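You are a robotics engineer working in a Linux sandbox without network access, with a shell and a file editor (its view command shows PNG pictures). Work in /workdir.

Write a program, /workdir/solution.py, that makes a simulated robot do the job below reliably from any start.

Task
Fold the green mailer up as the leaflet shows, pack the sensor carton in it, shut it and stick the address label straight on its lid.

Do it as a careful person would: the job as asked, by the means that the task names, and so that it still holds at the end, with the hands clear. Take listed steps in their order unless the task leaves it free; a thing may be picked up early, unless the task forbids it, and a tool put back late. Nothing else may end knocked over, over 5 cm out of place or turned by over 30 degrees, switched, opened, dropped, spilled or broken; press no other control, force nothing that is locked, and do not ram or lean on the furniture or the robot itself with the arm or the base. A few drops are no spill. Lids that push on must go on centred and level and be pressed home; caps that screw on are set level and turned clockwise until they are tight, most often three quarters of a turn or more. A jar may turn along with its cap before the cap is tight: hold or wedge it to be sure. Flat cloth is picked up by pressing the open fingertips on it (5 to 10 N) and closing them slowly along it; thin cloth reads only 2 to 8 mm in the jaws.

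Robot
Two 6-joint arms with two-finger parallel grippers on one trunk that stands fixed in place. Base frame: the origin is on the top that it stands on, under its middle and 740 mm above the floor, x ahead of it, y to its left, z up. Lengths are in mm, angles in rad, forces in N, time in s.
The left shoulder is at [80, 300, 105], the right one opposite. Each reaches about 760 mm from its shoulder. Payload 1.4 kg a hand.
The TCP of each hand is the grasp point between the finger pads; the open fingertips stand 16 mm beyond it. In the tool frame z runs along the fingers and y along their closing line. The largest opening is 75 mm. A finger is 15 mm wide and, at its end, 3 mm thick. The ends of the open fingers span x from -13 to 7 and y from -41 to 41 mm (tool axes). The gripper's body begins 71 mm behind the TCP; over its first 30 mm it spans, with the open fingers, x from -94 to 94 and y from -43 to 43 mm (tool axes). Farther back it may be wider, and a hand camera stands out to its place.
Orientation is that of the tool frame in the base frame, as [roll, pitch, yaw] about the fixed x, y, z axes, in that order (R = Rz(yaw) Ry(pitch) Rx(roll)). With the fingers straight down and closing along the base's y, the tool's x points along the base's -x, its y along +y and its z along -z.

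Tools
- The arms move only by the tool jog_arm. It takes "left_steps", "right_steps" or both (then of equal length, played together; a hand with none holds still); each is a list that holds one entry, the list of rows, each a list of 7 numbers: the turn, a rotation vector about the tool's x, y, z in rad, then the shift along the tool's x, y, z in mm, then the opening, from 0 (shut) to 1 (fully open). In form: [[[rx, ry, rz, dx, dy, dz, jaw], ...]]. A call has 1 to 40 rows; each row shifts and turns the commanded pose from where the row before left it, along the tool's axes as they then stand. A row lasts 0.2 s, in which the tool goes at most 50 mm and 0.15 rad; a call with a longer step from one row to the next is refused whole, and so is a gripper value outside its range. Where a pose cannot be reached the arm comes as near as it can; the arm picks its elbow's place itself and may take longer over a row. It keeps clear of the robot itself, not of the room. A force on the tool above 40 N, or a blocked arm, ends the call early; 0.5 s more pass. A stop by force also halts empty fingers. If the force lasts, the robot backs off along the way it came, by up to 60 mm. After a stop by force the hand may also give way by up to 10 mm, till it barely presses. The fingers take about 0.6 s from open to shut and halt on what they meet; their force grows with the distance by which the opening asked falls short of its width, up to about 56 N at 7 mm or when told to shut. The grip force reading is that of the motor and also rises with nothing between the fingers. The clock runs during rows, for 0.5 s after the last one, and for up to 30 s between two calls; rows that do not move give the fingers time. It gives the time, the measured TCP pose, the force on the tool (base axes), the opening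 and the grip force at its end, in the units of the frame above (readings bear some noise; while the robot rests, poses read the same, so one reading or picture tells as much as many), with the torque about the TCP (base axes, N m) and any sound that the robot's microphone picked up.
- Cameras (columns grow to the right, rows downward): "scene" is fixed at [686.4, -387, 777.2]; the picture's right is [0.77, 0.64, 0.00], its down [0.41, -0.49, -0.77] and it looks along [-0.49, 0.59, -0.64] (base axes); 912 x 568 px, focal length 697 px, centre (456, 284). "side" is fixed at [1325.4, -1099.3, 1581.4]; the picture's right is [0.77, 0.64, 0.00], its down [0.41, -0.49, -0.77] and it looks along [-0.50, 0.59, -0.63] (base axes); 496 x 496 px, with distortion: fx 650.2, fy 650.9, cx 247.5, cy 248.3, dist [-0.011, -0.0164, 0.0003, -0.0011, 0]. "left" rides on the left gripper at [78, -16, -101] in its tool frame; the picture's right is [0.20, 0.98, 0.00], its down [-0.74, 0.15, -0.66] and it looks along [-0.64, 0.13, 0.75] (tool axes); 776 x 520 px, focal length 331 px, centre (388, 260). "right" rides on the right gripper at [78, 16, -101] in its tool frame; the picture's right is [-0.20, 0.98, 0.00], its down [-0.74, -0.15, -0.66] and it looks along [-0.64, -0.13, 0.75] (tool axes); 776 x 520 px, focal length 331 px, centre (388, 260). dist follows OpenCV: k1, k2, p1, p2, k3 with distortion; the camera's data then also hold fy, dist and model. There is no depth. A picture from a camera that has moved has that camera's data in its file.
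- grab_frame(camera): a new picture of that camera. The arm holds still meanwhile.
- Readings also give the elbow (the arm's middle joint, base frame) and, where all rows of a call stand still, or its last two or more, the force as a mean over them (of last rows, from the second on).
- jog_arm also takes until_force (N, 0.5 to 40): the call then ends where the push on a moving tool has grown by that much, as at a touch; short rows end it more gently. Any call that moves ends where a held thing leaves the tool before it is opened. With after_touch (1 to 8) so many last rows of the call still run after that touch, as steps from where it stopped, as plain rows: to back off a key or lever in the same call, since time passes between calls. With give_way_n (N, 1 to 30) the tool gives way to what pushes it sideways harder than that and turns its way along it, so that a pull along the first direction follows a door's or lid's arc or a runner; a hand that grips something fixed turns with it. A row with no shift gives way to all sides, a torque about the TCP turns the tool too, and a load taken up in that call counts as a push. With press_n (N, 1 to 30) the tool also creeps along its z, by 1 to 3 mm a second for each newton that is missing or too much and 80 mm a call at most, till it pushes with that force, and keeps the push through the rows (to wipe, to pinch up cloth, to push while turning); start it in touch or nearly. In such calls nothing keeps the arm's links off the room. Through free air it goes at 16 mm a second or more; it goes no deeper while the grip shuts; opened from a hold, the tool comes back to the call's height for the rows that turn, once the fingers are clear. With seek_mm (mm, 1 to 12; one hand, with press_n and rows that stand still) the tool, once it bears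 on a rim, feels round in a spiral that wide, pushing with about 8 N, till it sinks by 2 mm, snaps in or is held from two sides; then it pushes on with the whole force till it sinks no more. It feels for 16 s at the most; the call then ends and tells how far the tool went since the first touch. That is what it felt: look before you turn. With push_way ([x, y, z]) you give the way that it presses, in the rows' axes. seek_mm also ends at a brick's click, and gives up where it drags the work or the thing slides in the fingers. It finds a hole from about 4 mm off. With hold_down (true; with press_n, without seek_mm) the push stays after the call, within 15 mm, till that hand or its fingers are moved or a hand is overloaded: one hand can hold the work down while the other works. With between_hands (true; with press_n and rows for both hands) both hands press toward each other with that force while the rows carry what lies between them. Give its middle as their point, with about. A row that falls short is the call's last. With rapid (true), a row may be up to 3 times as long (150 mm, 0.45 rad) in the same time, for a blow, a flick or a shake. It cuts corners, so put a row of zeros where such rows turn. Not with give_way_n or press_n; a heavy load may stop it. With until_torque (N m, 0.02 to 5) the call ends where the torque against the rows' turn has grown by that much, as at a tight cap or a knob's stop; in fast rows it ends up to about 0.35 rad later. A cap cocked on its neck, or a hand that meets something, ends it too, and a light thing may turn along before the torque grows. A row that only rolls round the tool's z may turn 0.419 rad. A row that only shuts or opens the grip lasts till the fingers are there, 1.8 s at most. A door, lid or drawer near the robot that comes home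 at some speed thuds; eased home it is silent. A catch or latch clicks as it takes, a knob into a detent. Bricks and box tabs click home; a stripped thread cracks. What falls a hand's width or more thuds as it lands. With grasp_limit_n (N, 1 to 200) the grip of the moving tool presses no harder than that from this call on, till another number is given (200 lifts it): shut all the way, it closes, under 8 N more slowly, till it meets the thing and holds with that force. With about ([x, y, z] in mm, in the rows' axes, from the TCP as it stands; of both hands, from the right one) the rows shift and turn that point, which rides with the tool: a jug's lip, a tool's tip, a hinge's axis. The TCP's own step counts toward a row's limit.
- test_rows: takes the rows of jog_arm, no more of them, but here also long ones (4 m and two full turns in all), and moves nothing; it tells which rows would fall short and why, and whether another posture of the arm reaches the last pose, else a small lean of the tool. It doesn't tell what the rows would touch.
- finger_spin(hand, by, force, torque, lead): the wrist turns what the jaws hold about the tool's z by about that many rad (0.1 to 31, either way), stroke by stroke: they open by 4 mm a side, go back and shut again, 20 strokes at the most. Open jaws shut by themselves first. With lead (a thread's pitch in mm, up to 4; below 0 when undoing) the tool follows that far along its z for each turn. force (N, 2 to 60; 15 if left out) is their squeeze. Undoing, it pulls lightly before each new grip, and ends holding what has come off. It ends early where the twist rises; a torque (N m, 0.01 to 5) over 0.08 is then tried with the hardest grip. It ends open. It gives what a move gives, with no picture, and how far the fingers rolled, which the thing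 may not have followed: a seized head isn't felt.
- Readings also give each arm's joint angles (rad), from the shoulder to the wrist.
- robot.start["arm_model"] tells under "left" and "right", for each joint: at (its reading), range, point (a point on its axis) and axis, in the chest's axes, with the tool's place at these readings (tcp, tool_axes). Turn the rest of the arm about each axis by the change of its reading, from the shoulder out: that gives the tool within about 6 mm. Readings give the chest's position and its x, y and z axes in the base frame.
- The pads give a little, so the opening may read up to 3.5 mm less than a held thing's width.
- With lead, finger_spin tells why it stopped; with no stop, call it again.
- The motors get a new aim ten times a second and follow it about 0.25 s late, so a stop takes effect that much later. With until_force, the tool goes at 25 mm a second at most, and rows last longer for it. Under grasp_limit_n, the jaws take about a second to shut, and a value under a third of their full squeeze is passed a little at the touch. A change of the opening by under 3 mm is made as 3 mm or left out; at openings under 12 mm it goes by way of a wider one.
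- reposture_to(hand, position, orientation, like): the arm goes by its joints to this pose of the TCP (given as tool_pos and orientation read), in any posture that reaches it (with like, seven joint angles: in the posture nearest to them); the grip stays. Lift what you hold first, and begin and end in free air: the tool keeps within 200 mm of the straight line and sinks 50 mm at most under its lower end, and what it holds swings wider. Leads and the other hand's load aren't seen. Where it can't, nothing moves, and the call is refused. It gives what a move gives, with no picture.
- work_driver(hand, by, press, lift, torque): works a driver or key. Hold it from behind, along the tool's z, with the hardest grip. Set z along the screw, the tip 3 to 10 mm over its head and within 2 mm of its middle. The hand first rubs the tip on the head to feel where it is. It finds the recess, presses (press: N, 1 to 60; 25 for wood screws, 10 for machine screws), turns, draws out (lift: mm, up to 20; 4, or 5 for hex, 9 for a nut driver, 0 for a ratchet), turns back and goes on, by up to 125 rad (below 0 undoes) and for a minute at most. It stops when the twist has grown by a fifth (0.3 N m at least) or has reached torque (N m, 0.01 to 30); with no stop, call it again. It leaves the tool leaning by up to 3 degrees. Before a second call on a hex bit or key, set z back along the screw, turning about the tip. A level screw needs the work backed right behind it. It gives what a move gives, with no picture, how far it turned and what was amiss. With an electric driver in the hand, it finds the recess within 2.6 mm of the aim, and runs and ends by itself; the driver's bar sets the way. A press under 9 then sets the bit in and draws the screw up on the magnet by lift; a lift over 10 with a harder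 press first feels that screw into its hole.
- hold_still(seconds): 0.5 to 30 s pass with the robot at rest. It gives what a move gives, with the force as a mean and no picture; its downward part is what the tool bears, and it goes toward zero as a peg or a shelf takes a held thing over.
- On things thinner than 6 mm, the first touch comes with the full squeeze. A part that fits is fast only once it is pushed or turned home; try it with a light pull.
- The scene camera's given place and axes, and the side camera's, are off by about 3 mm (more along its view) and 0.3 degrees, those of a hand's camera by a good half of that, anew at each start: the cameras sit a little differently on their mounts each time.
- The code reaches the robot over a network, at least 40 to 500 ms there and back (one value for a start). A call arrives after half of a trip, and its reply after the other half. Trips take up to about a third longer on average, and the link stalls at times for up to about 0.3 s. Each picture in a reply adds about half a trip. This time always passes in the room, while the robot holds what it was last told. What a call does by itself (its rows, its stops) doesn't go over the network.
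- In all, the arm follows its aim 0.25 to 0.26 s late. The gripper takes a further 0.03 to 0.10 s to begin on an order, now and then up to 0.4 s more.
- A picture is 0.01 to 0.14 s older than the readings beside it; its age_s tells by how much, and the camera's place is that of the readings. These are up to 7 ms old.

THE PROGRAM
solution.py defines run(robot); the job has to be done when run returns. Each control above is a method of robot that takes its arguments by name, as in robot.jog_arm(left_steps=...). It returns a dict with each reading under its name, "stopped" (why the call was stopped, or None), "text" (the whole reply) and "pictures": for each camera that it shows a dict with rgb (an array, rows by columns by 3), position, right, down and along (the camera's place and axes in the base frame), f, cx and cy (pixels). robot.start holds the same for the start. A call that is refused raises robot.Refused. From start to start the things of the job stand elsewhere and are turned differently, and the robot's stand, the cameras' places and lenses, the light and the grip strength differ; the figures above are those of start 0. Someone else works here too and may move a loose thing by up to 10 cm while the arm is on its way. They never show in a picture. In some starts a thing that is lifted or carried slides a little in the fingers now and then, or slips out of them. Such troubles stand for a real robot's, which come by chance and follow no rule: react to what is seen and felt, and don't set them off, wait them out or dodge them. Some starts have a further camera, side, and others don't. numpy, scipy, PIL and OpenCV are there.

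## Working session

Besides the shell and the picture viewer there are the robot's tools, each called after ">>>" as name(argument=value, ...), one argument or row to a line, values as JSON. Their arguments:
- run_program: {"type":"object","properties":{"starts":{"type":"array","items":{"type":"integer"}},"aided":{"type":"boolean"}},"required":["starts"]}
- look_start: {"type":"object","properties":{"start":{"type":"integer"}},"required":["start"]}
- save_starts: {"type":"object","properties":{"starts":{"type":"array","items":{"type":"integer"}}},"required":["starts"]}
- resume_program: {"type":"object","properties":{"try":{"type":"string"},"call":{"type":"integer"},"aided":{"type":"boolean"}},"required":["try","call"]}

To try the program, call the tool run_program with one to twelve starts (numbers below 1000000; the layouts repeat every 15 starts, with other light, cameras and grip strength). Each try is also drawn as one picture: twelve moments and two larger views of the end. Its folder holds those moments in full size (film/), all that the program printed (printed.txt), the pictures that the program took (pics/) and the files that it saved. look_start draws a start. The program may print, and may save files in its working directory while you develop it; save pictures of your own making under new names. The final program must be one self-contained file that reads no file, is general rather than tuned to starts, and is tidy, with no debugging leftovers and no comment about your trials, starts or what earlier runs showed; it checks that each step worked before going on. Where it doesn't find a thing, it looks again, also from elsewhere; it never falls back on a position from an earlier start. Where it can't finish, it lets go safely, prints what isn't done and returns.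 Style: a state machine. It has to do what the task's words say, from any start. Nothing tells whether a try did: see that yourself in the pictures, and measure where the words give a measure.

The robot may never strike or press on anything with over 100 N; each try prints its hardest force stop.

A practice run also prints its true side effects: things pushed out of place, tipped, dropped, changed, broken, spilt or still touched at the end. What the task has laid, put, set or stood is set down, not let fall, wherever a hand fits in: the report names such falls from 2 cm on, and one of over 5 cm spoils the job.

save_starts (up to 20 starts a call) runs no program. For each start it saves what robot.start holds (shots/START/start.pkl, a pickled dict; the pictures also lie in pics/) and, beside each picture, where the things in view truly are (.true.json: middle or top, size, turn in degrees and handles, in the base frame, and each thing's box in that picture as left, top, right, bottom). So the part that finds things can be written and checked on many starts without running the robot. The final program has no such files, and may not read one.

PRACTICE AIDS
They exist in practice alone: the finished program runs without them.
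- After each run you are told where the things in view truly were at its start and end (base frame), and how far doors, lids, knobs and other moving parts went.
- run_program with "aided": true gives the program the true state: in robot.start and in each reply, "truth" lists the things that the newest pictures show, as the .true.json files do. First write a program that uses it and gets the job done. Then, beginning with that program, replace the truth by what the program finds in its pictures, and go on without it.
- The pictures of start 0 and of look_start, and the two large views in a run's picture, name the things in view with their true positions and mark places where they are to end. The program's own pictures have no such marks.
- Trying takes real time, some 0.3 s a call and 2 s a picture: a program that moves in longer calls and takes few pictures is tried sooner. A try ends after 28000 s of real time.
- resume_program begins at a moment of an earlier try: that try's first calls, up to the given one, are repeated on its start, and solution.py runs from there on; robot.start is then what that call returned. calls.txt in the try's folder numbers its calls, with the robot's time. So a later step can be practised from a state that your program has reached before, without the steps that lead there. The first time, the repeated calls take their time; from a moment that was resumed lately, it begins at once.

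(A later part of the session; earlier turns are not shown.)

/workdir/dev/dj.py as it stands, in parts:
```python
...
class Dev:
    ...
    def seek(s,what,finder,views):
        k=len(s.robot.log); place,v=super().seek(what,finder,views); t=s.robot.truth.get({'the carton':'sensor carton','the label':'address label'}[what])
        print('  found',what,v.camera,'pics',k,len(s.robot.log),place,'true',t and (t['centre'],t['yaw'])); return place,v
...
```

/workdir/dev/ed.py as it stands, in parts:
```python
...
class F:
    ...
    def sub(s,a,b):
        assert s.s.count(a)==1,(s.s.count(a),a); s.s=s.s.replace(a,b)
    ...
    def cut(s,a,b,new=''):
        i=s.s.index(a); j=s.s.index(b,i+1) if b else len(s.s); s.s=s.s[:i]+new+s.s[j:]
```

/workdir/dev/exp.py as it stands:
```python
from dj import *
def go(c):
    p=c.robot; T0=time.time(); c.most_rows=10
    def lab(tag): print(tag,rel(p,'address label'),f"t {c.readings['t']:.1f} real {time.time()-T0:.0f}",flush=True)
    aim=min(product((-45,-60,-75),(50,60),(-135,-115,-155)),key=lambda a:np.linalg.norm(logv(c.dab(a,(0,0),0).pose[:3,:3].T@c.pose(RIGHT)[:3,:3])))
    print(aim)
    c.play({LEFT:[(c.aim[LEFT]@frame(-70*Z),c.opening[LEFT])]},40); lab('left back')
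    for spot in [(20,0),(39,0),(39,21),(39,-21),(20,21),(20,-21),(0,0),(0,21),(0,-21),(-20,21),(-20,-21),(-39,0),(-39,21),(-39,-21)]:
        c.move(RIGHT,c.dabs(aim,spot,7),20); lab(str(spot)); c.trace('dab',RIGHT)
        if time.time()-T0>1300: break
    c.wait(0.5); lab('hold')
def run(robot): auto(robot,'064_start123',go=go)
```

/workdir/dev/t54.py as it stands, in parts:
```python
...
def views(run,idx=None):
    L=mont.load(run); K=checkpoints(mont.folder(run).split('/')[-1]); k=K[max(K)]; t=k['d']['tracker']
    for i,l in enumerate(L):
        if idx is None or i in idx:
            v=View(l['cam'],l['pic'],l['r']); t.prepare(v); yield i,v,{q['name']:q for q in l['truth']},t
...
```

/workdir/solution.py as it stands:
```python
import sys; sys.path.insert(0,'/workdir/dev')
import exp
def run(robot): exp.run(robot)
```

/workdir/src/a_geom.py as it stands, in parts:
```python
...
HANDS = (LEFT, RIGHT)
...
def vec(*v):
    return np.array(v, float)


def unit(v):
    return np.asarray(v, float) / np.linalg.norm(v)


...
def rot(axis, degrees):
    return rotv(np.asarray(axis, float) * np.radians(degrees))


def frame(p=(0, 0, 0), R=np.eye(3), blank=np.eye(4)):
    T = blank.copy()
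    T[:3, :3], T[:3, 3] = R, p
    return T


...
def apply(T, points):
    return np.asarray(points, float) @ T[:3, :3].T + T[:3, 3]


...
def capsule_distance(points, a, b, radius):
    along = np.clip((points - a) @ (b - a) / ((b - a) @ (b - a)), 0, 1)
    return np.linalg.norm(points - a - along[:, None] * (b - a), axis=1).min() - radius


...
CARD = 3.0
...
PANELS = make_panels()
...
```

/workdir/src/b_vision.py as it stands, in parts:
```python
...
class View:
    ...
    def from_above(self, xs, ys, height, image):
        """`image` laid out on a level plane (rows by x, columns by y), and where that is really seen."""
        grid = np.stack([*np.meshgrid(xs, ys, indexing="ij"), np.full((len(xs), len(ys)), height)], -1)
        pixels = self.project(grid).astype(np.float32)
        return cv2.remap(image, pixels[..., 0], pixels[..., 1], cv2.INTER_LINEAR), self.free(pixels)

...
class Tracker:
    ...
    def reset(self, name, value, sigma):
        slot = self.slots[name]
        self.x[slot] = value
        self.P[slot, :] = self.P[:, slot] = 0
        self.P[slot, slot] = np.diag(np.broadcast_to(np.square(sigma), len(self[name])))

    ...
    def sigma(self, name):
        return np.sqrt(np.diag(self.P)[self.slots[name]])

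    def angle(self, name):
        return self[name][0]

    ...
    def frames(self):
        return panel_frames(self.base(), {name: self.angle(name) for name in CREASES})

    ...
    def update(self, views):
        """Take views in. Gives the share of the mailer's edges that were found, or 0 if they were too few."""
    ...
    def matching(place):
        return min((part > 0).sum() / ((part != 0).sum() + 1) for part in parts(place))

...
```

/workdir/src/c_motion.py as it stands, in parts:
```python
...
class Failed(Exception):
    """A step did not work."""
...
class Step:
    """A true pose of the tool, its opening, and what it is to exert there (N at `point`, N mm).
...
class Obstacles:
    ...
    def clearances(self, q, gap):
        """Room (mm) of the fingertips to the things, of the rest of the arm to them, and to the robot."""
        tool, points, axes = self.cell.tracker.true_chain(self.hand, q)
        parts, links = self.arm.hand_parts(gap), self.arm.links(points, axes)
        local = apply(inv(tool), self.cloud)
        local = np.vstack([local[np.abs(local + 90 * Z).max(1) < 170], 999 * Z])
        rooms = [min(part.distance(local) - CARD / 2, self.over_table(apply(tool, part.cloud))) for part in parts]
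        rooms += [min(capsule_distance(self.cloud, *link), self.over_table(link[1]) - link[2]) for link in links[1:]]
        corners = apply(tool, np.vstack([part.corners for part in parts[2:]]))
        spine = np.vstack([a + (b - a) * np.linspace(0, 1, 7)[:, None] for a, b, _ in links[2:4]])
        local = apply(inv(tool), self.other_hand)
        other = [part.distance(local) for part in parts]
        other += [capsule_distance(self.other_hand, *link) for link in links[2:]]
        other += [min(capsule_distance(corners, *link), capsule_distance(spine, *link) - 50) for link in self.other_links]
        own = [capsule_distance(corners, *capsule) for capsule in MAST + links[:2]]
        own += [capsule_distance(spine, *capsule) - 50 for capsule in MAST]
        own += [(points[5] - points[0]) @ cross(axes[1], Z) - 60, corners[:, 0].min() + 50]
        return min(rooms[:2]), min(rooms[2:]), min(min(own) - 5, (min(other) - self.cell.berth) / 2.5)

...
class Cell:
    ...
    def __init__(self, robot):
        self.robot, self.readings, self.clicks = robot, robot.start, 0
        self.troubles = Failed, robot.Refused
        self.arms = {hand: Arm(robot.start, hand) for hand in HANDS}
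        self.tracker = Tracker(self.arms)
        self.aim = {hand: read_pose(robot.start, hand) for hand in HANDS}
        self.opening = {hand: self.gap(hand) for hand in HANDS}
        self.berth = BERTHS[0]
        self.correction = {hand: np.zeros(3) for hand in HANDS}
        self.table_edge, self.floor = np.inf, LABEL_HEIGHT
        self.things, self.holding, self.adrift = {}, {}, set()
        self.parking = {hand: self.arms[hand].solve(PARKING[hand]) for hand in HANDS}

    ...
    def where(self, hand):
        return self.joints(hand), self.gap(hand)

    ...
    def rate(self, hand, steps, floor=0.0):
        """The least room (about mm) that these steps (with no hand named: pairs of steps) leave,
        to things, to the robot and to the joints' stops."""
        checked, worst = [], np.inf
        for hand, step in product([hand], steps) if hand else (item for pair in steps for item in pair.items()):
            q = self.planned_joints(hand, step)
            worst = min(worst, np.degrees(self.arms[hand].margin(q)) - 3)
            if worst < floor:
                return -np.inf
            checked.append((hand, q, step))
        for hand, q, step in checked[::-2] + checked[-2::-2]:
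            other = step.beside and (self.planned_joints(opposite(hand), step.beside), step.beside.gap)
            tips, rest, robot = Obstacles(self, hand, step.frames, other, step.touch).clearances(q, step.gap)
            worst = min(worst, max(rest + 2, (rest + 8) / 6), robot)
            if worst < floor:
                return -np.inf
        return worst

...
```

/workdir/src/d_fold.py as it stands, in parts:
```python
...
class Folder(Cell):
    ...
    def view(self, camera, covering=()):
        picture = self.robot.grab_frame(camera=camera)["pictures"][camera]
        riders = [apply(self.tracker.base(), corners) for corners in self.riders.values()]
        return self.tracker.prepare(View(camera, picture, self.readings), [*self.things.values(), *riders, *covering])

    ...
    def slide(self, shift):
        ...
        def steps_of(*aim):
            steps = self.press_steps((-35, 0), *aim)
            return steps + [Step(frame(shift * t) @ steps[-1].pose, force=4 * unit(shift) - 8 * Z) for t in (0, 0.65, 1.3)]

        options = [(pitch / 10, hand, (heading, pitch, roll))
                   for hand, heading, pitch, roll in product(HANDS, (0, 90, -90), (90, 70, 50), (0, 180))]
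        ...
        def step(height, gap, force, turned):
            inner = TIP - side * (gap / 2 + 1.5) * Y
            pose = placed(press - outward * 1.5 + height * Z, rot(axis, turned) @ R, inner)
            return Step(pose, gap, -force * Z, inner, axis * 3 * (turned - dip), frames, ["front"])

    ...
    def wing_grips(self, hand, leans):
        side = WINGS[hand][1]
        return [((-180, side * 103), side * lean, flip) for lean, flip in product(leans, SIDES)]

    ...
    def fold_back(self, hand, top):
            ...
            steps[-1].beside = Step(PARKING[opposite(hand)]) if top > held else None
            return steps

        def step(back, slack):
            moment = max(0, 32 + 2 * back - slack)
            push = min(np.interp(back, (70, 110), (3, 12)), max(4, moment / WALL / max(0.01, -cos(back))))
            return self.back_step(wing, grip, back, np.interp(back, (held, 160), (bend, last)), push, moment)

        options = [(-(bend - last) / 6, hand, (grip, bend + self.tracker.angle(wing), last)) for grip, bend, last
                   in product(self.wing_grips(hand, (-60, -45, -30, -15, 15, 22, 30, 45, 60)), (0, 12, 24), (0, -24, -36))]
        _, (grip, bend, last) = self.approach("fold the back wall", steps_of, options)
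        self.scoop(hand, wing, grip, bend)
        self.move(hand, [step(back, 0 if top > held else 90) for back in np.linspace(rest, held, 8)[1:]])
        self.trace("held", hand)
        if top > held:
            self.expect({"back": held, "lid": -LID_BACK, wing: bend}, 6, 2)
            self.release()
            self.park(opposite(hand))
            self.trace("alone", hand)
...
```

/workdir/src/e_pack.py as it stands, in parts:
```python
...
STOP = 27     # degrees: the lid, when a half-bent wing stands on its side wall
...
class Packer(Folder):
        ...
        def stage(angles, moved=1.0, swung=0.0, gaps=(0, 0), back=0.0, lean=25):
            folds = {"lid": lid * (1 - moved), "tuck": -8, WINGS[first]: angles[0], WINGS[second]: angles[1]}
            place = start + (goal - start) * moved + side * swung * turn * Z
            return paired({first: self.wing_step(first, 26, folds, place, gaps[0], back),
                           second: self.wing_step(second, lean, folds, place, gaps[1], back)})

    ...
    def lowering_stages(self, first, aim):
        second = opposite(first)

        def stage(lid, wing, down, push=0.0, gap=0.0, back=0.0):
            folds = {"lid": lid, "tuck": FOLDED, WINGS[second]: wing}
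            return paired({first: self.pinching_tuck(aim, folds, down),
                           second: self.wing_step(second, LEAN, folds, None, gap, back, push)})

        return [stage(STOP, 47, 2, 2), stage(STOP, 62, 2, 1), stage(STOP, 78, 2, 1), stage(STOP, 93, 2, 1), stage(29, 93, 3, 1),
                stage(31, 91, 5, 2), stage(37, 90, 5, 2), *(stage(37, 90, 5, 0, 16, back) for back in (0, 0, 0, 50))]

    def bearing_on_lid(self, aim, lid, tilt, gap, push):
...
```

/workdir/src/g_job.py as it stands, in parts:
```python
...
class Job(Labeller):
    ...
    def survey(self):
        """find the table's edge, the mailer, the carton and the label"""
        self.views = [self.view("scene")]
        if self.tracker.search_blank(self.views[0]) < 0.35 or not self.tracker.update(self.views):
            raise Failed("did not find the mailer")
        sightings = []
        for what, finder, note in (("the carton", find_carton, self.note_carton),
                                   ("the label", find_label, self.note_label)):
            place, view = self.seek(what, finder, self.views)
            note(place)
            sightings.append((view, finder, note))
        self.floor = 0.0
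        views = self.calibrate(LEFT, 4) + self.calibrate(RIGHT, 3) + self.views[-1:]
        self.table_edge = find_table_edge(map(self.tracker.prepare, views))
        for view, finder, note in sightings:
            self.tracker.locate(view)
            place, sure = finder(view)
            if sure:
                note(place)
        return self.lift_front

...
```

```bash
cd /workdir; cat src/b_vision.py
```

```text
from a_geom import *
from functools import partial


# ---------------------------------------------------------------- pictures

AREA = 60.0  # mm2 of wrong colour that weigh as much as a slight surprise
MAST = [(vec(-5, 0, 60), vec(-200, 0, 680), 26), (vec(0, 0, 0), 60 * Z, 52)]


class View:
    """A picture with the readings that belong to it."""

    def __init__(self, camera, picture, readings):
        self.camera, self.readings, self.rgb = camera, readings, picture["rgb"]
        self.f, self.centre = picture["f"], vec(picture["cx"], picture["cy"]) - 0.5
        self.given = frame(picture["position"],
                           orthonormal(np.column_stack([picture[k] for k in ("right", "down", "along")])))
        self.pose = self.given
        self.smooth = cv2.GaussianBlur(self.rgb.astype(np.float32), (0, 0), 0.8)
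        r, g, b = np.moveaxis(self.smooth, 2, 0)
        self.excess = np.minimum(g - r, 4 * (g - b) + 0.4 * g)
        self.green = self.excess / (g + r + 20)
        self.murky = ((g < 50) & (np.abs(self.green - 0.03) < 0.06)).astype(np.uint8)  # may be green in deep shade
        self.hidden, self.shrink = np.zeros(self.green.shape, np.uint8), 4 if camera in HANDS else 2

    def project(self, points):
        local = apply(inv(self.pose), points)
        return self.centre + self.f * local[..., :2] / np.maximum(local[..., 2:], 1e-3)

    def rays(self, pixels):
        flat = (np.asarray(pixels, float) - self.centre) / self.f
        return np.concatenate([flat, np.ones(flat.shape[:-1] + (1,))], -1) @ self.pose[:3, :3].T

    def on_level(self, pixels, height):
        rays = self.rays(pixels)
        return self.pose[:3, 3] + rays * ((height - self.pose[2, 3]) / rays[..., 2:])

    def inside(self, pixels, border=3):
        size = vec(*self.green.shape[::-1])
        return ((pixels > border) & (pixels < size - 1 - border)).all(-1)

    def sample(self, image, pixels):
        return map_coordinates(image, [pixels[..., 1], pixels[..., 0]], order=1, mode="nearest")

    def free(self, pixels):
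        return self.inside(pixels) & (self.sample(self.hidden, pixels) == 0)

    def cover(self, hulls, shrink=1):
        """The mask of what convex bodies cover, `shrink` times smaller than the picture."""
        mask, back = np.zeros(self.green[::shrink, ::shrink].shape, np.uint8), inv(self.pose)
        for hull in hulls:
            local = apply(back, hull)
            ahead = local[:, 2] > 12
            if not ahead.all():
                near, local = local[~ahead], local[ahead]
                share = (local[:, None, 2:] - 12) / (local[:, None, 2:] - near[:, 2:])
                local = np.vstack([local, (local[:, None] * (1 - share) + near * share).reshape(-1, 3)])
            if len(local):
                pixels = (self.centre + self.f * local[:, :2] / local[:, 2:]) * 8 / shrink
                cv2.fillConvexPoly(mask, cv2.convexHull(pixels.astype(np.int32)), 1, shift=3)
        return mask

    def hide(self, hulls):
        self.hidden = cv2.dilate(self.cover(hulls), np.ones((7, 7), np.uint8))
        evidence = np.clip((self.green - 0.07) / 0.04, np.where(self.hidden | self.murky, 0, -1), 1)
        distance = 140 if self.camera in HANDS else np.linalg.norm(self.pose[:3, 3] - 300 * X)
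        self.evidence = evidence[::self.shrink, ::self.shrink] * (self.shrink * distance / self.f) ** 2

    def silhouette(self, frames):
        return self.cover([apply(T, PANELS[name].slab) for name, T in frames.items()])

    def overlap(self, frames):
        eye = self.pose[:3, 3]
        faces = [apply(T, PANELS[name].faces[int((eye - T[:3, 3]) @ T[:3, 2] > CARD / 2)]) for name, T in frames.items()]
        return (self.evidence * self.cover(faces, self.shrink)).sum()

    def from_above(self, xs, ys, height, image):
        """`image` laid out on a level plane (rows by x, columns by y), and where that is really seen."""
        grid = np.stack([*np.meshgrid(xs, ys, indexing="ij"), np.full((len(xs), len(ys)), height)], -1)
        pixels = self.project(grid).astype(np.float32)
        return cv2.remap(image, pixels[..., 0], pixels[..., 1], cv2.INTER_LINEAR), self.free(pixels)

    def green_ends(self, pixels, normals, reach):
        """How far along each normal the green ends, nearest first; nan where it doesn't within reach."""
        steps = np.arange(-np.ceil(reach.max()) - 4, np.ceil(reach.max()) + 4.1, 1.0)
        line = pixels[:, None] + normals[:, None] * steps[:, None]
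        excess, green, free = self.sample(self.excess, line), self.sample(self.green, line), self.free(line)
        fall = excess[:, 1:-3] - excess[:, 3:-1]
        before, peak, after = fall[:, :-2], fall[:, 1:-1], fall[:, 2:]
        within = green[:, :-6]
        beyond = np.minimum(np.minimum(green[:, 4:-2], green[:, 5:-1]), green[:, 6:])
        good = ((peak >= before) & (peak > after) & (peak > 0.2 * excess[:, :-6]) & (within > 0.05)
                & (beyond < 0.5 * within) & free[:, :-6] & free[:, 6:])
        where = steps[3:-3] + 0.5 * (before - after) / np.minimum(before - 2 * peak + after, -1e-6)
        distance = np.where(good & (np.abs(where) < reach[:, None]), np.abs(where), np.inf)
        nearest = distance.argmin(1)[:, None]
        return np.where(np.isfinite(distance.min(1)), np.take_along_axis(where, nearest, 1)[:, 0], np.nan)


def find_table_edge(views):
    """How far ahead the table ends: where all views show a change of colour along a line across the robot's front."""
    xs, ys = np.arange(250, 600, 2.0), np.arange(-450, 650, 5.0)
    scores = np.zeros(len(xs))
    for view in views:
        colours, seen = view.from_above(xs, ys, 0, np.log(view.smooth + 15))
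        seen &= view.from_above(xs, ys, 0, view.green)[0] < 0.04
        for i in range(10, len(xs) - 10):
            usable = seen[i - 10:i + 11].all(0)
            if usable.sum() > 15:
                scores[i] += min(np.linalg.norm(np.median(colours[i - k, usable] - colours[i + k, usable], 0))
                                 for k in (2, 5, 10))
    return xs[scores.argmax()]


def climb(score, start, sizes, scale=(1, 1, 1)):
    """Improve two shifts and a turn by steps of the given sizes."""
    for size in sizes:
        for steps in (cuboid((0, -1, 1), (0, -1, 1), [0]), cuboid([0], [0], (0, -1, 1))):
            start = max(start + size * steps * scale, key=score)
    return start


def level(place, height=0.0):
    return frame((*place[:2], height), rot(Z, place[2]))


def read_pose(readings, hand):
    return frame(readings[hand + "_tool_pos"],
                 Rotation.from_euler("xyz", readings[hand + "_orientation"]).as_matrix())


def read_joints(readings, hand):
    return np.array(readings[hand + "_joint angles"])[JOINTS]


class Tracker:
    """One Gaussian estimate of the arms' and cameras' errors and of the mailer's place and folds.

    Each picture updates it by fitting the cut edges of the mailer's panels to where the green ends.
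    """

    def __init__(self, arms):
        self.arms, self.slots, mean, spread = arms, {}, [], []

        def add(name, sigmas, values=0.0):
            self.slots[name] = slice(len(mean), len(mean) + len(sigmas))
            mean.extend(np.broadcast_to(values, len(sigmas)))
            spread.extend(sigmas)

        for hand in HANDS:
            add((hand, "zero"), [0.012, 0.012, 0.012, 0.04, 0.04, 0.04])
            add((hand, "flex"), [1e-6, 0.002, 0.002, 0.006, 0.006, 1e-6], [0, 0.001, 0.001, 0.012, 0.012, 0])
            add((hand, "stand"), [5, 5, 2.5])
            add((hand, "mount"), [1.0, 1.0, 1.3, 0.003, 0.003, 0.003])
        add(("scene", "mount"), [4, 4, 7, 0.007, 0.007, 0.007])
        add(("scene", "jitter"), [1e-3] * 6)
        add("base", [30, 30, 10])
        for name in CREASES:
            add(name, [0.2])
        for hand in HANDS:
            add((hand, "jitter"), [1e-3] * 6)
        self.x, self.P = np.array(mean, float), np.diag(np.square(spread))
        self.mailer = np.arange(self.slots["base"].start, self.slots[CREASES[-1]].stop)
        self.fixed, self.matched = set(), np.zeros((0, 2), int)

    def __getitem__(self, name):
        return self.x[self.slots[name]]

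    def reset(self, name, value, sigma):
        slot = self.slots[name]
        self.x[slot] = value
        self.P[slot, :] = self.P[:, slot] = 0
        self.P[slot, slot] = np.diag(np.broadcast_to(np.square(sigma), len(self[name])))

    def loosen(self, name, sigma):
        slot = self.slots[name]
        self.P[slot, slot] += np.diag(np.broadcast_to(np.square(sigma), len(self[name])))

    def sigma(self, name):
        return np.sqrt(np.diag(self.P)[self.slots[name]])

    def angle(self, name):
        return self[name][0]

    def base(self):
        return level(self["base"])

    def frames(self):
        return panel_frames(self.base(), {name: self.angle(name) for name in CREASES})

    def joint_errors(self, hand, q):
        return self[hand, "zero"] + self[hand, "flex"] * self.arms[hand].weight_torques(q)

    def true_joints(self, readings, hand):
        q = self.arms[hand].solve(read_pose(readings, hand))
        q = read_joints(readings, hand) if q is None else q
        return q + self.joint_errors(hand, q)

    def true_pose(self, readings, hand):
        return frame(self[hand, "stand"]) @ self.arms[hand].pose(self.true_joints(readings, hand))

    def true_chain(self, hand, q):
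        """Like Arm.chain, but where the arm truly is at joint readings q."""
        tool, points, axes = self.arms[hand].chain(q + self.joint_errors(hand, q))
        return frame(self[hand, "stand"]) @ tool, points + self[hand, "stand"], axes

    def joints_for(self, hand, T):
        """The joint readings at which the tool truly has pose T; None if there are none."""
        q = self.arms[hand].solve(frame(-self[hand, "stand"]) @ T)
        q = None if q is None else q - self.joint_errors(hand, q)
        return q if self.arms[hand].margin(q) > 0 else None

    def locate(self, view):
        """Set the view's camera pose; give how it moves (shift, turn about the origin) with the state."""
        twists = np.zeros((6, len(self.x)))
        camera, pose = view.camera, view.given
        if camera in HANDS:
            q = self.true_joints(view.readings, camera)
            tool, points, axes = self.arms[camera].chain(q)
            pose = frame(self[camera, "stand"]) @ tool @ inv(read_pose(view.readings, camera)) @ pose
            joints = np.vstack([np.cross(points, axes).T, axes.T])
            twists[:, self.slots[camera, "zero"]] = joints
            twists[:, self.slots[camera, "flex"]] = joints * self.arms[camera].weight_torques(q)
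            twists[:3, self.slots[camera, "stand"]] = np.eye(3)
        for name in ((camera, "mount"), (camera, "jitter")):
            pose = pose @ frame(self[name][:3], rotv(self[name][3:]))
            R = pose[:3, :3]
            twists[:, self.slots[name]] = np.block([[R, np.cross(pose[:3, 3], R.T).T], [np.zeros((3, 3)), R]])
        view.pose = pose
        return twists

    def hide_robot(self, view, things=()):
        hulls = list(things)
        capsules = list(MAST)
        for hand, arm in self.arms.items():
            tool, points, axes = arm.chain(self.true_joints(view.readings, hand))
            stand = self[hand, "stand"]
            parts, links = arm.hand_parts(view.readings[hand + "_finger_gap"]), arm.links(points + stand, axes)
            if hand == view.camera:
                parts, links = parts[:5], links[:2]
            hulls += [apply(tool, part.corners) + stand for part in parts]
            capsules += links
        view.hide(hulls + [np.vstack([a + BALL * r, b + BALL * r]) for a, b, r in capsules])

    def edges(self, view):
        """Where green should end, at cut edges and at the outline: pixels, normals, slopes by the state, panels."""
        twists, frames, eye = self.locate(view), self.frames(), view.pose[:3, 3]
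        parts = []
        for i, (name, panel) in enumerate(PANELS.items()):
            T = frames[name]
            face = CARD if apply(inv(T), eye)[2] > CARD / 2 else 0.0
            parts.append((apply(T, panel.spots + face * Z), apply(T, panel.spots + (CARD - face) * Z),
                          panel.normals @ T[:3, :3].T, np.cross(panel.normals, Z) @ T[:3, :3].T,
                          np.full(len(panel.spots), i), panel.cut))
        spots, behind, outs, alongs, owners, cut = map(np.concatenate, zip(*parts))
        pixels = view.project(spots)
        tangents = view.project(spots + alongs * 0.1) - pixels
        normals = tangents[:, ::-1] * (1, -1) / (np.linalg.norm(tangents, axis=1)[:, None] + 1e-9)
        spread = ((view.project(spots + outs * 0.1) - pixels) * normals).sum(1) * 10
        normals *= np.where(spread < 0, -1, 1)[:, None]
        rim_width = ((view.project(behind) - pixels) * normals).sum(1)
        spots = np.where((~cut & (rim_width > 0))[:, None], behind, spots)
        pixels, local = view.project(spots), apply(inv(view.pose), spots)
        clear = view.sample(view.silhouette(frames), pixels + 2.5 * normals) == 0
        keep = (view.free(pixels) & (local[:, 2] > 25) & (np.abs(spread) > 0.15 * view.f / local[:, 2])
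                & (clear | cut & (rim_width > 1.5)) & (view.sample(view.murky, pixels - 4 * normals) == 0))
        for offset in (-3, 0, 4):
            hits = panels_hit(frames, eye, eye + view.rays((pixels + offset * normals)[keep]) * local[keep, 2:])
            hits[owners[keep], np.arange(keep.sum())] = np.inf
            unhidden = hits.min(0) > 1 + (4 if offset > 0 else -1) / local[keep, 2]
            keep[keep] = unhidden | ~cut[keep] & (offset <= 0)
        spots, pixels, normals, local, owners = (a[keep] for a in (spots, pixels, normals, local, owners))
        pull = np.c_[normals, -(normals * local[:, :2]).sum(1) / local[:, 2]] * view.f / local[:, 2:]
        pull = pull @ view.pose[:3, :3].T
        wrench = np.c_[pull, np.cross(spots, pull)]
        slopes = -wrench @ twists

        def turning(point, axis):
            return np.radians(wrench @ np.r_[cross(point, axis), axis])

        slopes[:, self.slots["base"]] = np.c_[pull[:, :2], turning(frames["base"][:3, 3], Z)]
        for name, moved in CARRIES.items():
            T, panel = frames[name], PANELS[name]
            slopes[:, self.slots[name].start] = moved[owners] * turning(apply(T, panel.crease), T[:3, :3] @ panel.axis)
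        return pixels, normals, slopes, owners, np.hypot(1, 1.0 * ~cut[keep] * view.f / local[:, 2])

    def fit(self, views, prior, spread):
        """Pull the state onto the edges in the views; give the information gained and which edges match."""
        stiffness = np.linalg.inv(spread)
        for share in (1, 1, 0.7, 0.5, 0.35, 0.22, 0.12, 0.05, 0, 0):
            information, pull, matched = stiffness.copy(), stiffness @ (prior - self.x), []
            for view in views:
                pixels, normals, slopes, owners, blur = self.edges(view)
                if len(pixels):
                    reach = np.clip(share * 2.5 * np.sqrt(((slopes @ spread) * slopes).sum(1)), 0, 70) + 3.5 * blur
                    misses = view.green_ends(pixels, normals, reach)
                    miss = np.nan_to_num(misses)
                    weights = np.isfinite(misses) / (1 + (3.5 * miss / reach) ** 2) / (2.2 * blur ** 2 + reach ** 2 / 36)
                    information += slopes.T @ (slopes * weights[:, None])
                    pull += slopes.T @ (weights * miss)
                    matched.append(np.c_[owners, np.abs(np.nan_to_num(misses, nan=99)) < 1.8 * blur])
            self.x = self.x + np.linalg.solve(information, pull)
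        return information, np.vstack([np.zeros((0, 2), int), *matched])

    def overlap(self, views):
        """By how many mm2 the mailer, as estimated, covers more green than other colours."""
        frames = self.frames()
        return sum(view.overlap(frames) for view in views)

    def oddness(self, prior):
        """How unlikely the mailer's state is; a big surprise counts for little more than a small one."""
        misses = (self.x - prior)[self.mailer]
        return (1.5 * np.log1p(misses ** 2 / np.diag(self.P)[self.mailer] / 2) + np.abs(misses) / 12).sum()

    def search(self, views, prior):
        """Shift, turn and fold the estimate by trial until it covers the green."""
        def score(name, value):
            self[name][:] = value
            return self.overlap(views) / AREA - self.oddness(prior)

        for view in views:
            self.locate(view)
        for sizes in ((40, 40, 20, 10, 5), (8, 4, 2)):
            self["base"][:] = climb(partial(score, "base"), self["base"].copy(), sizes, (1, 1, 0.3))
            for name in CREASES:
                angle = self.angle(name)
                if name not in self.fixed:
                    self[name][0] = max(angle, prior[self.slots[name]][0], angle - 4, angle + 4, *range(-10, 111, 10),
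                                        key=partial(score, name))

    def scan(self, views, name):
        """Turn one crease to where most edges are found."""
        def score(angle):
            self[name][0], total = angle, 0.0
            for view in views:
                pixels, normals, slopes, _, blur = self.edges(view)
                if len(pixels):
                    reach = 1.8 * blur + 2 * np.abs(slopes[:, self.slots[name].start])
                    total += (np.isfinite(view.green_ends(pixels, normals, reach)) - 0.5).sum() / 2
            return total + self.overlap(views) / AREA

        self[name][0] = max(range(-8, 111, 4), key=score)

    def settle(self, views, prior):
        """Fit from the present state on; give its score, the state, the information and the edges that match."""
        surprise = np.zeros(len(prior))
        surprise[self.mailer] = (self.x - prior)[self.mailer]
        surprised = np.abs(surprise) > 2 * np.sqrt(np.diag(self.P))
        information, matched = self.fit(views, prior + surprise * surprised, self.P + np.diag(surprised * 36.0))
        others = np.delete(np.arange(len(prior)), self.mailer)
        drift = (self.x - prior)[others]
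        score = (self.overlap(views) / AREA + (matched[:, 1] - 0.4).sum() / 2 - self.oddness(prior)
                 - drift @ np.linalg.solve(self.P[np.ix_(others, others)], drift) / 2)
        return score, self.x.copy(), information, matched

    def beats(self, views, folds):
        """Whether the estimate fits the views clearly better than it would with these other folds."""
        prior = self.x.copy()
        score, self.x = self.settle(views, prior)[0], prior.copy()
        for name, angle in folds.items():
            self[name][0] = angle
        rival, self.x = self.settle(views, self.x.copy())[0], prior
        return score > rival + 14

    def prepare(self, view, things=()):
        """Place a new view, and mask the robot and other convex things in it."""
        self.reset((view.camera, "jitter"), 0, [0.5, 0.5, 0.5, 0.002, 0.002, 0.002] if view.camera in HANDS
                   else [0.3, 0.3, 0.3, 0.0003, 0.0003, 0.0003])
        self.locate(view)
        self.hide_robot(view, things)
        return view

    def update(self, views):
        """Take views in. Gives the share of the mailer's edges that were found, or 0 if they were too few."""
        for name in set(CREASES) - self.fixed:
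            self.loosen(name, 2.5 if abs(self.angle(name)) > 5 else 0.5)
        prior, random, scanned = self.x.copy(), np.random.default_rng(0), {"base", *self.fixed}
        best = self.settle(views, prior)
        for attempt in range(7):
            self.x, (owners, found) = best[1].copy(), best[3].T
            wanting = dict(zip(PANELS, np.bincount(owners, 0.55 - found, len(PANELS))))
            worst = max(wanting, key=lambda name: wanting[name] * (name not in scanned))
            if attempt < 2 and (attempt == 0 or (found - 0.8).sum() < 0):
                self.x = best[1].copy() if attempt else prior.copy()
                self.search(views, prior)
            elif worst not in scanned and wanting[worst] > 2.5 and (found - 0.5).sum() > 0:
                self.scan(views, worst)
                scanned.add(worst)
            elif (found - 0.7).sum() < 0:
                self.x += np.linalg.cholesky(self.P) @ random.standard_normal(len(prior))
            else:
                continue
            best = max(best, self.settle(views, prior), key=lambda result: result[0])
        _, self.x, information, self.matched = best
        share = self.matched[:, 1].mean() if self.matched[:, 1].sum() >= 20 else 0.0
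        if share > 0.6:
            P = np.linalg.inv(information)
            self.P = (P + P.T) / 2
        else:
            self.x, share = prior, 0.0
        for view in views:
            self.locate(view)
        return share

    def search_blank(self, view):
        """Find the flat blank anywhere on the table; give the share of it that is seen green."""
        cell, half = 5.0, 60
        xs, ys = np.arange(-250, 800, cell), np.arange(-700, 900, cell)
        green, seen = view.from_above(xs, ys, CARD, view.green)
        evidence = np.where(seen, np.where(green > 0.06, 1, -0.6), 0).astype(np.float32)
        best = (-np.inf,)
        for yaw in range(0, 360, 3):
            shape = np.zeros((2 * half + 1, 2 * half + 1), np.float32)
            for panel in PANELS.values():
                corners = (panel.corners @ rot(Z, yaw)[:2, :2].T / cell + half)[:, ::-1]
                cv2.fillConvexPoly(shape, np.round(corners * 16).astype(np.int32), 1, shift=4)
            scores = cv2.matchTemplate(evidence, shape, cv2.TM_CCORR) / shape.sum()
            i, j = np.unravel_index(scores.argmax(), scores.shape)
            best = max(best, (scores[i, j], xs[i + half], ys[j + half], (yaw + 180) % 360 - 180))
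        self.reset("base", best[1:], [8, 8, 3])
        return best[0]


# ---------------------------------------------------------------- the carton and the label
# Carton frame: origin under its middle, x along it.
# Label frame: origin in its middle, x toward the end that juts over the feeder, z out of the printed face.

CARTON = vec(115, 56, 32)
CARTON_CORNERS = cuboid((-0.5, 0.5), (-0.5, 0.5), (0, 1)) * CARTON
LABEL = vec(94, 62)
LABEL_CORNERS = cuboid(*np.outer(LABEL, (-0.5, 0.5)), [0])
LABEL_HEIGHT = 75.0
FEEDER = vec(-98, -57, -LABEL_HEIGHT), vec(20, 57, 0)  # opposite corners, label frame


def plain_colours(view):
    """From -1 to 1: how much a view is white, grey or blue rather than wood or green card; and how light it is."""
    r, g, b = np.moveaxis(view.smooth + 8, 2, 0)
    wood = (r > 110) & (b < 0.72 * r)
    tint, light = np.median(np.r_[(b / r)[wood], [0.6] * 500]), np.median(np.r_[g[wood], [140] * 500])
    plain = np.minimum((b / r - 1.2 * tint) / 0.05, (0.07 - view.green) / 0.03)
    return np.clip(plain, -1, 1), np.clip(np.log(g / light / 0.9) / 0.2, -1, 1)


def carton_colours(view):
    """Where a view is blue; and, from -1 to 1, how much it is like the carton."""
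    r, g, b = np.moveaxis(view.smooth + 8, 2, 0)
    blue = (b > 1.15 * r) & (b > 1.08 * g) & ((b > 1.6 * r) & (b > 45) | (b > 125) & (view.hidden == 0))
    unsure = (view.hidden > 0) | (r + g + b < 190) & (view.green < 0.07)
    return blue, np.where(blue, 1, np.where(unsure, 0, plain_colours(view)[0]))


def fit_carton(view, carton_at, seeds):
    """Fit three numbers, that `carton_at` makes a frame of, to the carton in a view; and whether it is well seen."""
    like = carton_colours(view)[1][::2, ::2]

    def covered(numbers, corners=CARTON_CORNERS):
        return view.cover([apply(carton_at(numbers), corners)], 2) > 0

    def score(numbers):
        return like[covered(numbers)].sum()

    best = max((climb(score, seed, (12, 12, 8, 8, 6, 4)) for seed in seeds), key=score)
    best = climb(score, best, (4, 3, 2, 2, 1, 1, 0.5))
    top, around = like[covered(best, CARTON_CORNERS[1::2])], like[covered(best, CARTON_CORNERS * 1.25) > covered(best)]
    in_view = view.inside(view.project(apply(carton_at(best), CARTON_CORNERS * (0.6, 1, 1)))).all()
    return best, in_view and (top > 0).mean() > 0.7 and (around > 0).mean() < 0.3


def find_carton(view):
    """The likeliest place of the carton on the table, if any, and whether that is sure."""
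    grid = cuboid(np.arange(-60, 560, 5), np.arange(-650, 650, 5), [CARTON[2]])
    pixels = view.project(grid)
    spots = grid[(view.sample(1.0 * carton_colours(view)[0], pixels) > 0.5) & view.inside(pixels), :2]
    if len(spots) < 8:
        return None, False
    middle = spots[cKDTree(spots).query_ball_point(spots, 40, return_length=True).argmax()]
    middle = spots[np.linalg.norm(spots - middle, axis=1) < CARTON[0]].mean(0)
    return fit_carton(view, level, [vec(*middle, yaw) for yaw in range(0, 180, 20)])


def label_rim(inset, reach=LABEL[0]):
    """Spots `inset` mm inside the label's rim, up to `reach` mm from its printed end, and their normals."""
    (a, b), end = LABEL / 2 - inset, LABEL[0] / 2
    rows = [(-a, y, 0, -1, 0, 0) for y in np.arange(-26, 27, 2)]
    rows += [(x, s * b, 0, 0, s, 0) for x in np.arange(4 - end, reach - end - 3, 2) for s in SIDES]
    return np.hsplit(np.array(rows, float), 2)


def find_label(view):
    """The likeliest place and height of the white label on its dark feeder, if any, and whether that is sure."""
    plain, light = plain_colours(view)
    white, dark = (np.where(view.hidden, 0, np.minimum(plain, s * light)).astype(np.float32) for s in SIDES)
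    xs, ys = np.arange(-100, 560, 4.0), np.arange(-800, 800, 4.0)
    (whites, seen), (darks, _) = (view.from_above(xs, ys, LABEL_HEIGHT, image) for image in (white, dark))
    whites, darks = (cv2.blur(1.0 * (image > 0) * seen, (11, 11)) for image in (whites, darks))
    nearby = cv2.blur(darks, (25, 25))
    likely = whites * np.minimum(nearby, 0.4) * (cv2.blur(whites, (41, 41)) < 0.25)
    peaks = np.argwhere((likely > 0.08) & (likely == cv2.dilate(likely, np.ones((25, 25)))))
    peaks = sorted(peaks, key=lambda peak: -likely[tuple(peak)])[:4]

    def parts(place):
        label, feeder = (view.cover([apply(level(place, LABEL_HEIGHT), corners)], 2)
                         for corners in (LABEL_CORNERS, cuboid(*zip(*FEEDER))))
        return white[::2, ::2][label > 0], dark[::2, ::2][feeder > label]

    def score(place):
        label, feeder = parts(place)
        return 2 * (label + 0.3).sum() + feeder.sum()

    def matching(place):
        return min((part > 0).sum() / ((part != 0).sum() + 1) for part in parts(place))

    def contrasts(place, height, width):
        inside, outside = (view.project(apply(level(place, height), label_rim(inset, 58)[0]))
                           for inset in (width, -width))
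        return (view.sample(shade, inside) - view.sample(shade, outside)) * (view.free(inside) & view.free(outside))

    def on_rim(place, height):
        place = vec(*view.on_level(view.project(vec(*place[:2], LABEL_HEIGHT)), height)[:2], place[2])
        for width, sizes in ((4, (4, 2)), (2, (2, 1)), (0.8, (1, 0.5, 0.25))):
            place = climb(lambda trial: contrasts(trial, height, width).mean(), place, sizes)
        return place, height

    def fitted(rough):
        steep = unit(view.pose[:3, 3] - (*rough[:2], LABEL_HEIGHT))[2] > sin(45)
        errors = range(-15, 16, 2) if view.camera in HANDS and steep else [0]
        place, height = max((on_rim(rough, LABEL_HEIGHT + error) for error in errors),
                            key=lambda fit: contrasts(*fit, 0.8).mean())
        rim = contrasts(place, height, 2.5)
        share = (rim > 0.6).sum() / max((rim != 0).sum(), 0.85 * len(rim))
        return matching(rough) > 0.5 and share > 0.87 and (steep or view.camera not in HANDS), share, vec(*place, height)

    shade = np.log(view.smooth.min(2) + 12)
    places = [max((climb(score, vec(xs[i], ys[j], yaw), (16, 12, 8, 8, 4)) for yaw in range(-180, 180, 45)), key=score)
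              for i, j in peaks]
    sure, share, place = max((fitted(place) for place in places if matching(place) > 0.4),
                             key=lambda fit: fit[:2], default=(False, 0, None))
    return (place if share > 0.4 else None), sure


def fit_label(view, label_at, reach):
    """Fit three numbers, that `label_at` makes a frame of, to a white label over the lid; and whether one is there."""
    def contrasts(numbers, width):
        inside, outside = (view.project(apply(label_at(numbers), label_rim(inset, reach)[0]))
                           for inset in (width, -width))
        contrast = np.clip(view.sample(whiteness, inside) - view.sample(whiteness, outside), -1, 1)
        return contrast * (view.free(inside) & view.free(outside))

    whiteness = np.log(view.smooth.min(2) + 12) - np.clip(view.green / 0.14, 0, 1) / 2
    fits = []
    for numbers in cuboid((0,), (0, -12, 12), (0, -12, 12)):
        for width, sizes in ((7, (8, 6, 4)), (4, (4, 2)), (2, (2, 1)), (0.8, (1, 0.5, 0.25))):
            numbers = climb(lambda trial: contrasts(trial, width).mean(), numbers, sizes)
        fits.append(((contrasts(numbers, 2) > 0.45).mean(), contrasts(numbers, 0.8).mean(), numbers))
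    share, _, numbers = max(fits, key=lambda fit: fit[0] + fit[1])
    return numbers, share > 0.6
```

```bash
cd /workdir/dev; cat > build.py <<'E'
"""src/*.py -> solution.py"""
import ast,glob,re,sys,builtins
HEAD='''"""Fold the mailer, pack the sensor carton in it, shut it and stick the address label on its lid.

A tracker fits a model of the mailer's panels to the pictures, and learns the arms' errors from them too.
Each move is chosen from a family of grips by the room that it leaves. The state machine `Job`, at the end,
looks at how things stand and does the next step. Lengths are in mm, forces in N, joint angles in rad and
other angles in degrees.
"""
from collections import Counter
from contextlib import suppress
from functools import lru_cache, partial
from itertools import product

import cv2
import numpy as np
from scipy.ndimage import map_coordinates
from scipy.spatial import ConvexHull, cKDTree
from scipy.spatial.transform import Rotation
'''
parts=[]
for f in sorted(glob.glob('/workdir/src/?_*.py')):
    s=open(f).read(); L=s.split('\n'); drop=set()
    for n in ast.walk(ast.parse(s)):
        tr=isinstance(n,ast.Expr) and isinstance(n.value,ast.Call) and getattr(n.value.func,'attr','') in('trace','trace_state')
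        if tr or isinstance(n,(ast.Import,ast.ImportFrom)): drop|=set(range(n.lineno-1,n.end_lineno))
    parts.append('\n'.join(l for i,l in enumerate(L) if i not in drop).strip('\n'))
s=HEAD+'\n'+'\n\n\n'.join(parts)+'\n'
tree=ast.parse(s); out=sys.argv[1] if len(sys.argv)>1 else '/workdir/solution.py'; open(out,'w').write(s)
for i,l in enumerate(s.split('\n')):
    if len(l)>120: print('long',i+1,len(l),l.strip()[:60])
loads={n.id for n in ast.walk(tree) if isinstance(n,ast.Name) and isinstance(n.ctx,ast.Load)}|{n.attr for n in ast.walk(tree) if isinstance(n,ast.Attribute) and isinstance(n.ctx,ast.Load)}
for n in ast.walk(tree):
    if isinstance(n,(ast.FunctionDef,ast.ClassDef)) and n.name not in loads and not n.name.startswith('__') and n.name!='run': print('unused def',n.name)
    if isinstance(n,ast.Attribute) and isinstance(n.ctx,ast.Store) and n.attr not in loads: print('unused attr',n.attr)
    if isinstance(n,ast.alias) and (n.asname or n.name) not in loads: print('unused import',n.name)
    if isinstance(n,ast.FunctionDef):
        ld={m.id for m in ast.walk(n) if isinstance(m,ast.Name) and isinstance(m.ctx,ast.Load)}
        for m in ast.walk(n):
            nm=m.id if isinstance(m,ast.Name) and isinstance(m.ctx,ast.Store) else m.arg if isinstance(m,ast.arg) else None
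            if nm and nm not in ld and nm not in('_','self'): print('unused local',n.name,nm)
stores={n.id for n in ast.walk(tree) if isinstance(n,ast.Name) and isinstance(n.ctx,ast.Store)}
for n in tree.body:
    if isinstance(n,ast.Assign):
        for m in ast.walk(n.targets[0]):
            if isinstance(m,ast.Name) and m.id not in loads: print('unused const',m.id)
known=stores|set(dir(builtins))|{n.name for n in ast.walk(tree) if isinstance(n,(ast.FunctionDef,ast.ClassDef,ast.ExceptHandler))}|{n.arg for n in ast.walk(tree) if isinstance(n,ast.arg)}|{n.asname or n.name for n in ast.walk(tree) if isinstance(n,ast.alias)}
print('undefined',{n.id for n in ast.walk(tree) if isinstance(n,ast.Name)}-known,'lines',s.count('\n'),'trace' in s)
E
python3 build.py /tmp/sol.py; grep -n "sigma(" *.py | grep -v '^t[0-9]' | head
```

```text
long 433 121 faces = [apply(T, PANELS[name].faces[int((eye - T[:3, 3]) @ 
long 657 121 weights = np.isfinite(misses) / (1 + (3.5 * miss / reach) **
long 891 121 return matching(rough) > 0.5 and share > 0.87 and (steep or 
long 981 122 other += [min(capsule_distance(corners, *link), capsule_dist
long 1431 123 return steps + [Step(frame(shift * t) @ steps[-1].pose, forc
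long 1721 123 in product(self.wing_grips(hand, (-60, -45, -30, -15, 15, 22
long 2081 128 return [stage(STOP, 47, 2, 2), stage(STOP, 62, 2, 1), stage(
unused local rate tips
undefined set() lines 2514 False
lk.py:29:        t,V,T=setup(sys.argv[1],i); print('prior',*err(t,T)[:1],'sig FR',t.sigma('front')); a=overlay(t,V[0]); s=t.update(V); print(i,round(s,2),err(t,T)[0])
```

```bash
cd /workdir/dev; cat > /tmp/e1.py <<'E'
from ed import F
with F('b_vision.py') as f:
    f.sub('''        faces = [apply(T, PANELS[name].faces[int((eye - T[:3, 3]) @ T[:3, 2] > CARD / 2)]) for name, T in frames.items()]
''','''        faces = [apply(T, PANELS[name].faces[int((eye - T[:3, 3]) @ T[:3, 2] > CARD / 2)])
                 for name, T in frames.items()]
''')
    f.sub('''                    weights = np.isfinite(misses) / (1 + (3.5 * miss / reach) ** 2) / (2.2 * blur ** 2 + reach ** 2 / 36)
''','''                    variance = 2.2 * blur ** 2 + reach ** 2 / 36
                    weights = np.isfinite(misses) / (1 + (3.5 * miss / reach) ** 2) / variance
''')
    f.sub('''        return matching(rough) > 0.5 and share > 0.87 and (steep or view.camera not in HANDS), share, vec(*place, height)
''','''        sure = matching(rough) > 0.5 and share > 0.87 and (steep or view.camera not in HANDS)
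        return sure, share, vec(*place, height)
''')
    f.sub('''    def sigma(self, name):
        return np.sqrt(np.diag(self.P)[self.slots[name]])

''','')
    f.sub('''    def search_blank(self, view):
        """Find the flat blank anywhere on the table; give the share of it that is seen green."""
        cell, half = 5.0, 60
''','''    def search_blank(self, view):
        pass
''')
    f.cut('''
    def search_blank(self, view):''','''

# ---------------------------------------------------------------- the carton''','''

def find_blank(view):
    """The likeliest place of the flat blank on the table, if any, and whether that is sure."""
    cell, half = 5.0, 60
    xs, ys = np.arange(-250, 800, cell), np.arange(-700, 900, cell)
    green, seen = view.from_above(xs, ys, CARD, view.green)
    evidence = np.where(seen, np.where(green > 0.06, 1, -0.6), 0).astype(np.float32)
    fits = []
    for yaw in range(-180, 180, 3):
        shape = np.zeros((2 * half + 1, 2 * half + 1), np.float32)
        for panel in PANELS.values():
            corners = (panel.corners @ rot(Z, yaw)[:2, :2].T / cell + half)[:, ::-1]
            cv2.fillConvexPoly(shape, np.round(corners * 16).astype(np.int32), 1, shift=4)
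        scores = cv2.matchTemplate(evidence, shape, cv2.TM_CCORR) / shape.sum()
        i, j = np.unravel_index(scores.argmax(), scores.shape)
        fits.append((scores[i, j], xs[i + half], ys[j + half], yaw))
    share, *place = max(fits)
    return (vec(*place) if share > 0.12 else None), share > 0.35
''')
with F('c_motion.py') as f:
    f.sub('''        other += [min(capsule_distance(corners, *link), capsule_distance(spine, *link) - 50) for link in self.other_links]
''','''        other += [capsule_distance(corners, *link) for link in self.other_links]
        other += [capsule_distance(spine, *link) - 50 for link in self.other_links]
''')
    f.sub("tips, rest, robot = Obstacles","_, rest, robot = Obstacles")
    f.sub("self.troubles = Failed, robot.Refused","self.troubles = Failed, robot.Refused, np.linalg.LinAlgError")
with F('d_fold.py') as f:
    f.sub('''            return steps + [Step(frame(shift * t) @ steps[-1].pose, force=4 * unit(shift) - 8 * Z) for t in (0, 0.65, 1.3)]
''','''            return steps + [Step(frame(shift * t) @ steps[-1].pose, force=4 * unit(shift) - 8 * Z)
                            for t in (0, 0.65, 1.3)]
''')
    f.sub('''        options = [(-(bend - last) / 6, hand, (grip, bend + self.tracker.angle(wing), last)) for grip, bend, last
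                   in product(self.wing_grips(hand, (-60, -45, -30, -15, 15, 22, 30, 45, 60)), (0, 12, 24), (0, -24, -36))]
''','''        grips = self.wing_grips(hand, (-60, -45, -30, -15, 15, 22, 30, 45, 60))
        options = [(-(bend - last) / 6, hand, (grip, bend + self.tracker.angle(wing), last))
                   for grip, bend, last in product(grips, (0, 12, 24), (0, -24, -36))]
''')
with F('e_pack.py') as f:
    f.sub('''        return [stage(STOP, 47, 2, 2), stage(STOP, 62, 2, 1), stage(STOP, 78, 2, 1), stage(STOP, 93, 2, 1), stage(29, 93, 3, 1),
                stage(31, 91, 5, 2), stage(37, 90, 5, 2), *(stage(37, 90, 5, 0, 16, back) for back in (0, 0, 0, 50))]
''','''        return [stage(STOP, 47, 2, 2), *(stage(STOP, wing, 2, 1) for wing in (62, 78, 93)), stage(29, 93, 3, 1),
                stage(31, 91, 5, 2), stage(37, 90, 5, 2), *(stage(37, 90, 5, 0, 16, back) for back in (0, 0, 0, 50))]
''')
with F('g_job.py') as f:
    f.sub('''        self.views = [self.view("scene")]
        if self.tracker.search_blank(self.views[0]) < 0.35 or not self.tracker.update(self.views):
            raise Failed("did not find the mailer")
''','''        place, view = self.seek("the mailer", find_blank, [self.view("scene")])
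        self.tracker.reset("base", place, [8, 8, 3])
        self.views = [view]
        if not self.tracker.update(self.views):
            raise Failed("did not find the mailer's edges")
''')
E
PYTHONPATH=. python3 /tmp/e1.py; sed -i "s/t=s.robot.truth.get({'the carton'/t=s.robot.truth.get({'the mailer':'','the carton'/" dj.py; sed -i "s/,'sig FR',t.sigma('front')//" lk.py; python3 build.py /tmp/sol.py; sed -n 1,32p lk.py; grep -n "def find_blank" -B12 -A24 /tmp/sol.py | head -60
```

```text
undefined set() lines 2520 False
"""lk.py run idx... : replay looks, overlay"""
from dj import *
import mont
_c={}
def setup(run,i):
    if run not in _c:
        K=checkpoints(mont.folder(run).split('/')[-1]); _c[run]=mont.load(run),K[max(K)]['d']['tracker']
    L,t=_c[run]; x,P,fixed,things,riders,kw=pickle.loads(L[i]['before']); t.x,t.P,t.fixed=x.copy(),P.copy(),set(fixed)
    V=[t.prepare(View(l['cam'],l['pic'],l['r']),[*things.values(),*[apply(t.base(),c) for c in riders.values()],*kw.get('covering',())]) for l in L[i:i+L[i]['n']]]
    T={q['name'].replace('green mailer','').strip():q for q in L[i+L[i]['n']-1]['truth']}
    return t,V,T
def err(t,T):
    if '' not in T: return '',0
    b=T['']; d=t['base']-vec(*b['centre'][:2],b['yaw']-90); d[2]=(d[2]+180)%360-180
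    e={TN[n]:t.angle(TN[n])-q['now'] for n,q in T.items() if n in TN and TN[n] not in t.fixed}
    return f"{d.round()} "+' '.join(f'{ab(n)}{x:+.0f}' for n,x in e.items() if abs(x)>2.5),max(np.abs(d).max(),*map(abs,e.values()),0)
def overlay(t,v,gain=1.6):
    im=np.clip(255*(v.rgb/255.)**(1/gain),0,255).astype(np.uint8)[...,::-1].copy(); im[v.hidden>0]=im[v.hidden>0]*.6+(40,0,40)
    px,n,_,own,blur=t.edges(v)
    if len(px):
        m=v.green_ends(px,n,1.8*blur)
        for p,k in zip(px,m): cv2.circle(im,tuple(int(a*8) for a in p),12,(0,255,255) if np.isfinite(k) else (0,0,255),-1,cv2.LINE_AA,3)
    return im
def evid(v):
    e=np.clip((v.green-0.07)/0.04,-1,1); return np.dstack([(e<0)*-e*120,(e>0)*e*255,v.hidden*90]).astype(np.uint8)
if __name__=='__main__':
    ims=[]
    for i in map(int,sys.argv[2:]):
        t,V,T=setup(sys.argv[1],i); print('prior',*err(t,T)[:1]); a=overlay(t,V[0]); s=t.update(V); print(i,round(s,2),err(t,T)[0])
        ims+=[a,overlay(t,V[0]),evid(V[0]),overlay(t,V[-1])]
    mont.mont(ims,2,700,'/workdir/v/m.png')
752-        _, self.x, information, self.matched = best
753-        share = self.matched[:, 1].mean() if self.matched[:, 1].sum() >= 20 else 0.0
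754-        if share > 0.6:
755-            P = np.linalg.inv(information)
756-            self.P = (P + P.T) / 2
757-        else:
758-            self.x, share = prior, 0.0
759-        for view in views:
760-            self.locate(view)
761-        return share
762-
763-
764:def find_blank(view):
765-    """The likeliest place of the flat blank on the table, if any, and whether that is sure."""
766-    cell, half = 5.0, 60
767-    xs, ys = np.arange(-250, 800, cell), np.arange(-700, 900, cell)
768-    green, seen = view.from_above(xs, ys, CARD, view.green)
769-    evidence = np.where(seen, np.where(green > 0.06, 1, -0.6), 0).astype(np.float32)
770-    fits = []
771-    for yaw in range(-180, 180, 3):
772-        shape = np.zeros((2 * half + 1, 2 * half + 1), np.float32)
773-        for panel in PANELS.values():
774-            corners = (panel.corners @ rot(Z, yaw)[:2, :2].T / cell + half)[:, ::-1]
775-            cv2.fillConvexPoly(shape, np.round(corners * 16).astype(np.int32), 1, shift=4)
776-        scores = cv2.matchTemplate(evidence, shape, cv2.TM_CCORR) / shape.sum()
777-        i, j = np.unravel_index(scores.argmax(), scores.shape)
778-        fits.append((scores[i, j], xs[i + half], ys[j + half], yaw))
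779-    share, *place = max(fits)
780-    return (vec(*place) if share > 0.12 else None), share > 0.35
781-
782-
783-# ---------------------------------------------------------------- the carton and the label
784-# Carton frame: origin under its middle, x along it.
785-# Label frame: origin in its middle, x toward the end that juts over the feeder, z out of the printed face.
786-
787-CARTON = vec(115, 56, 32)
788-CARTON_CORNERS = cuboid((-0.5, 0.5), (-0.5, 0.5), (0, 1)) * CARTON
```

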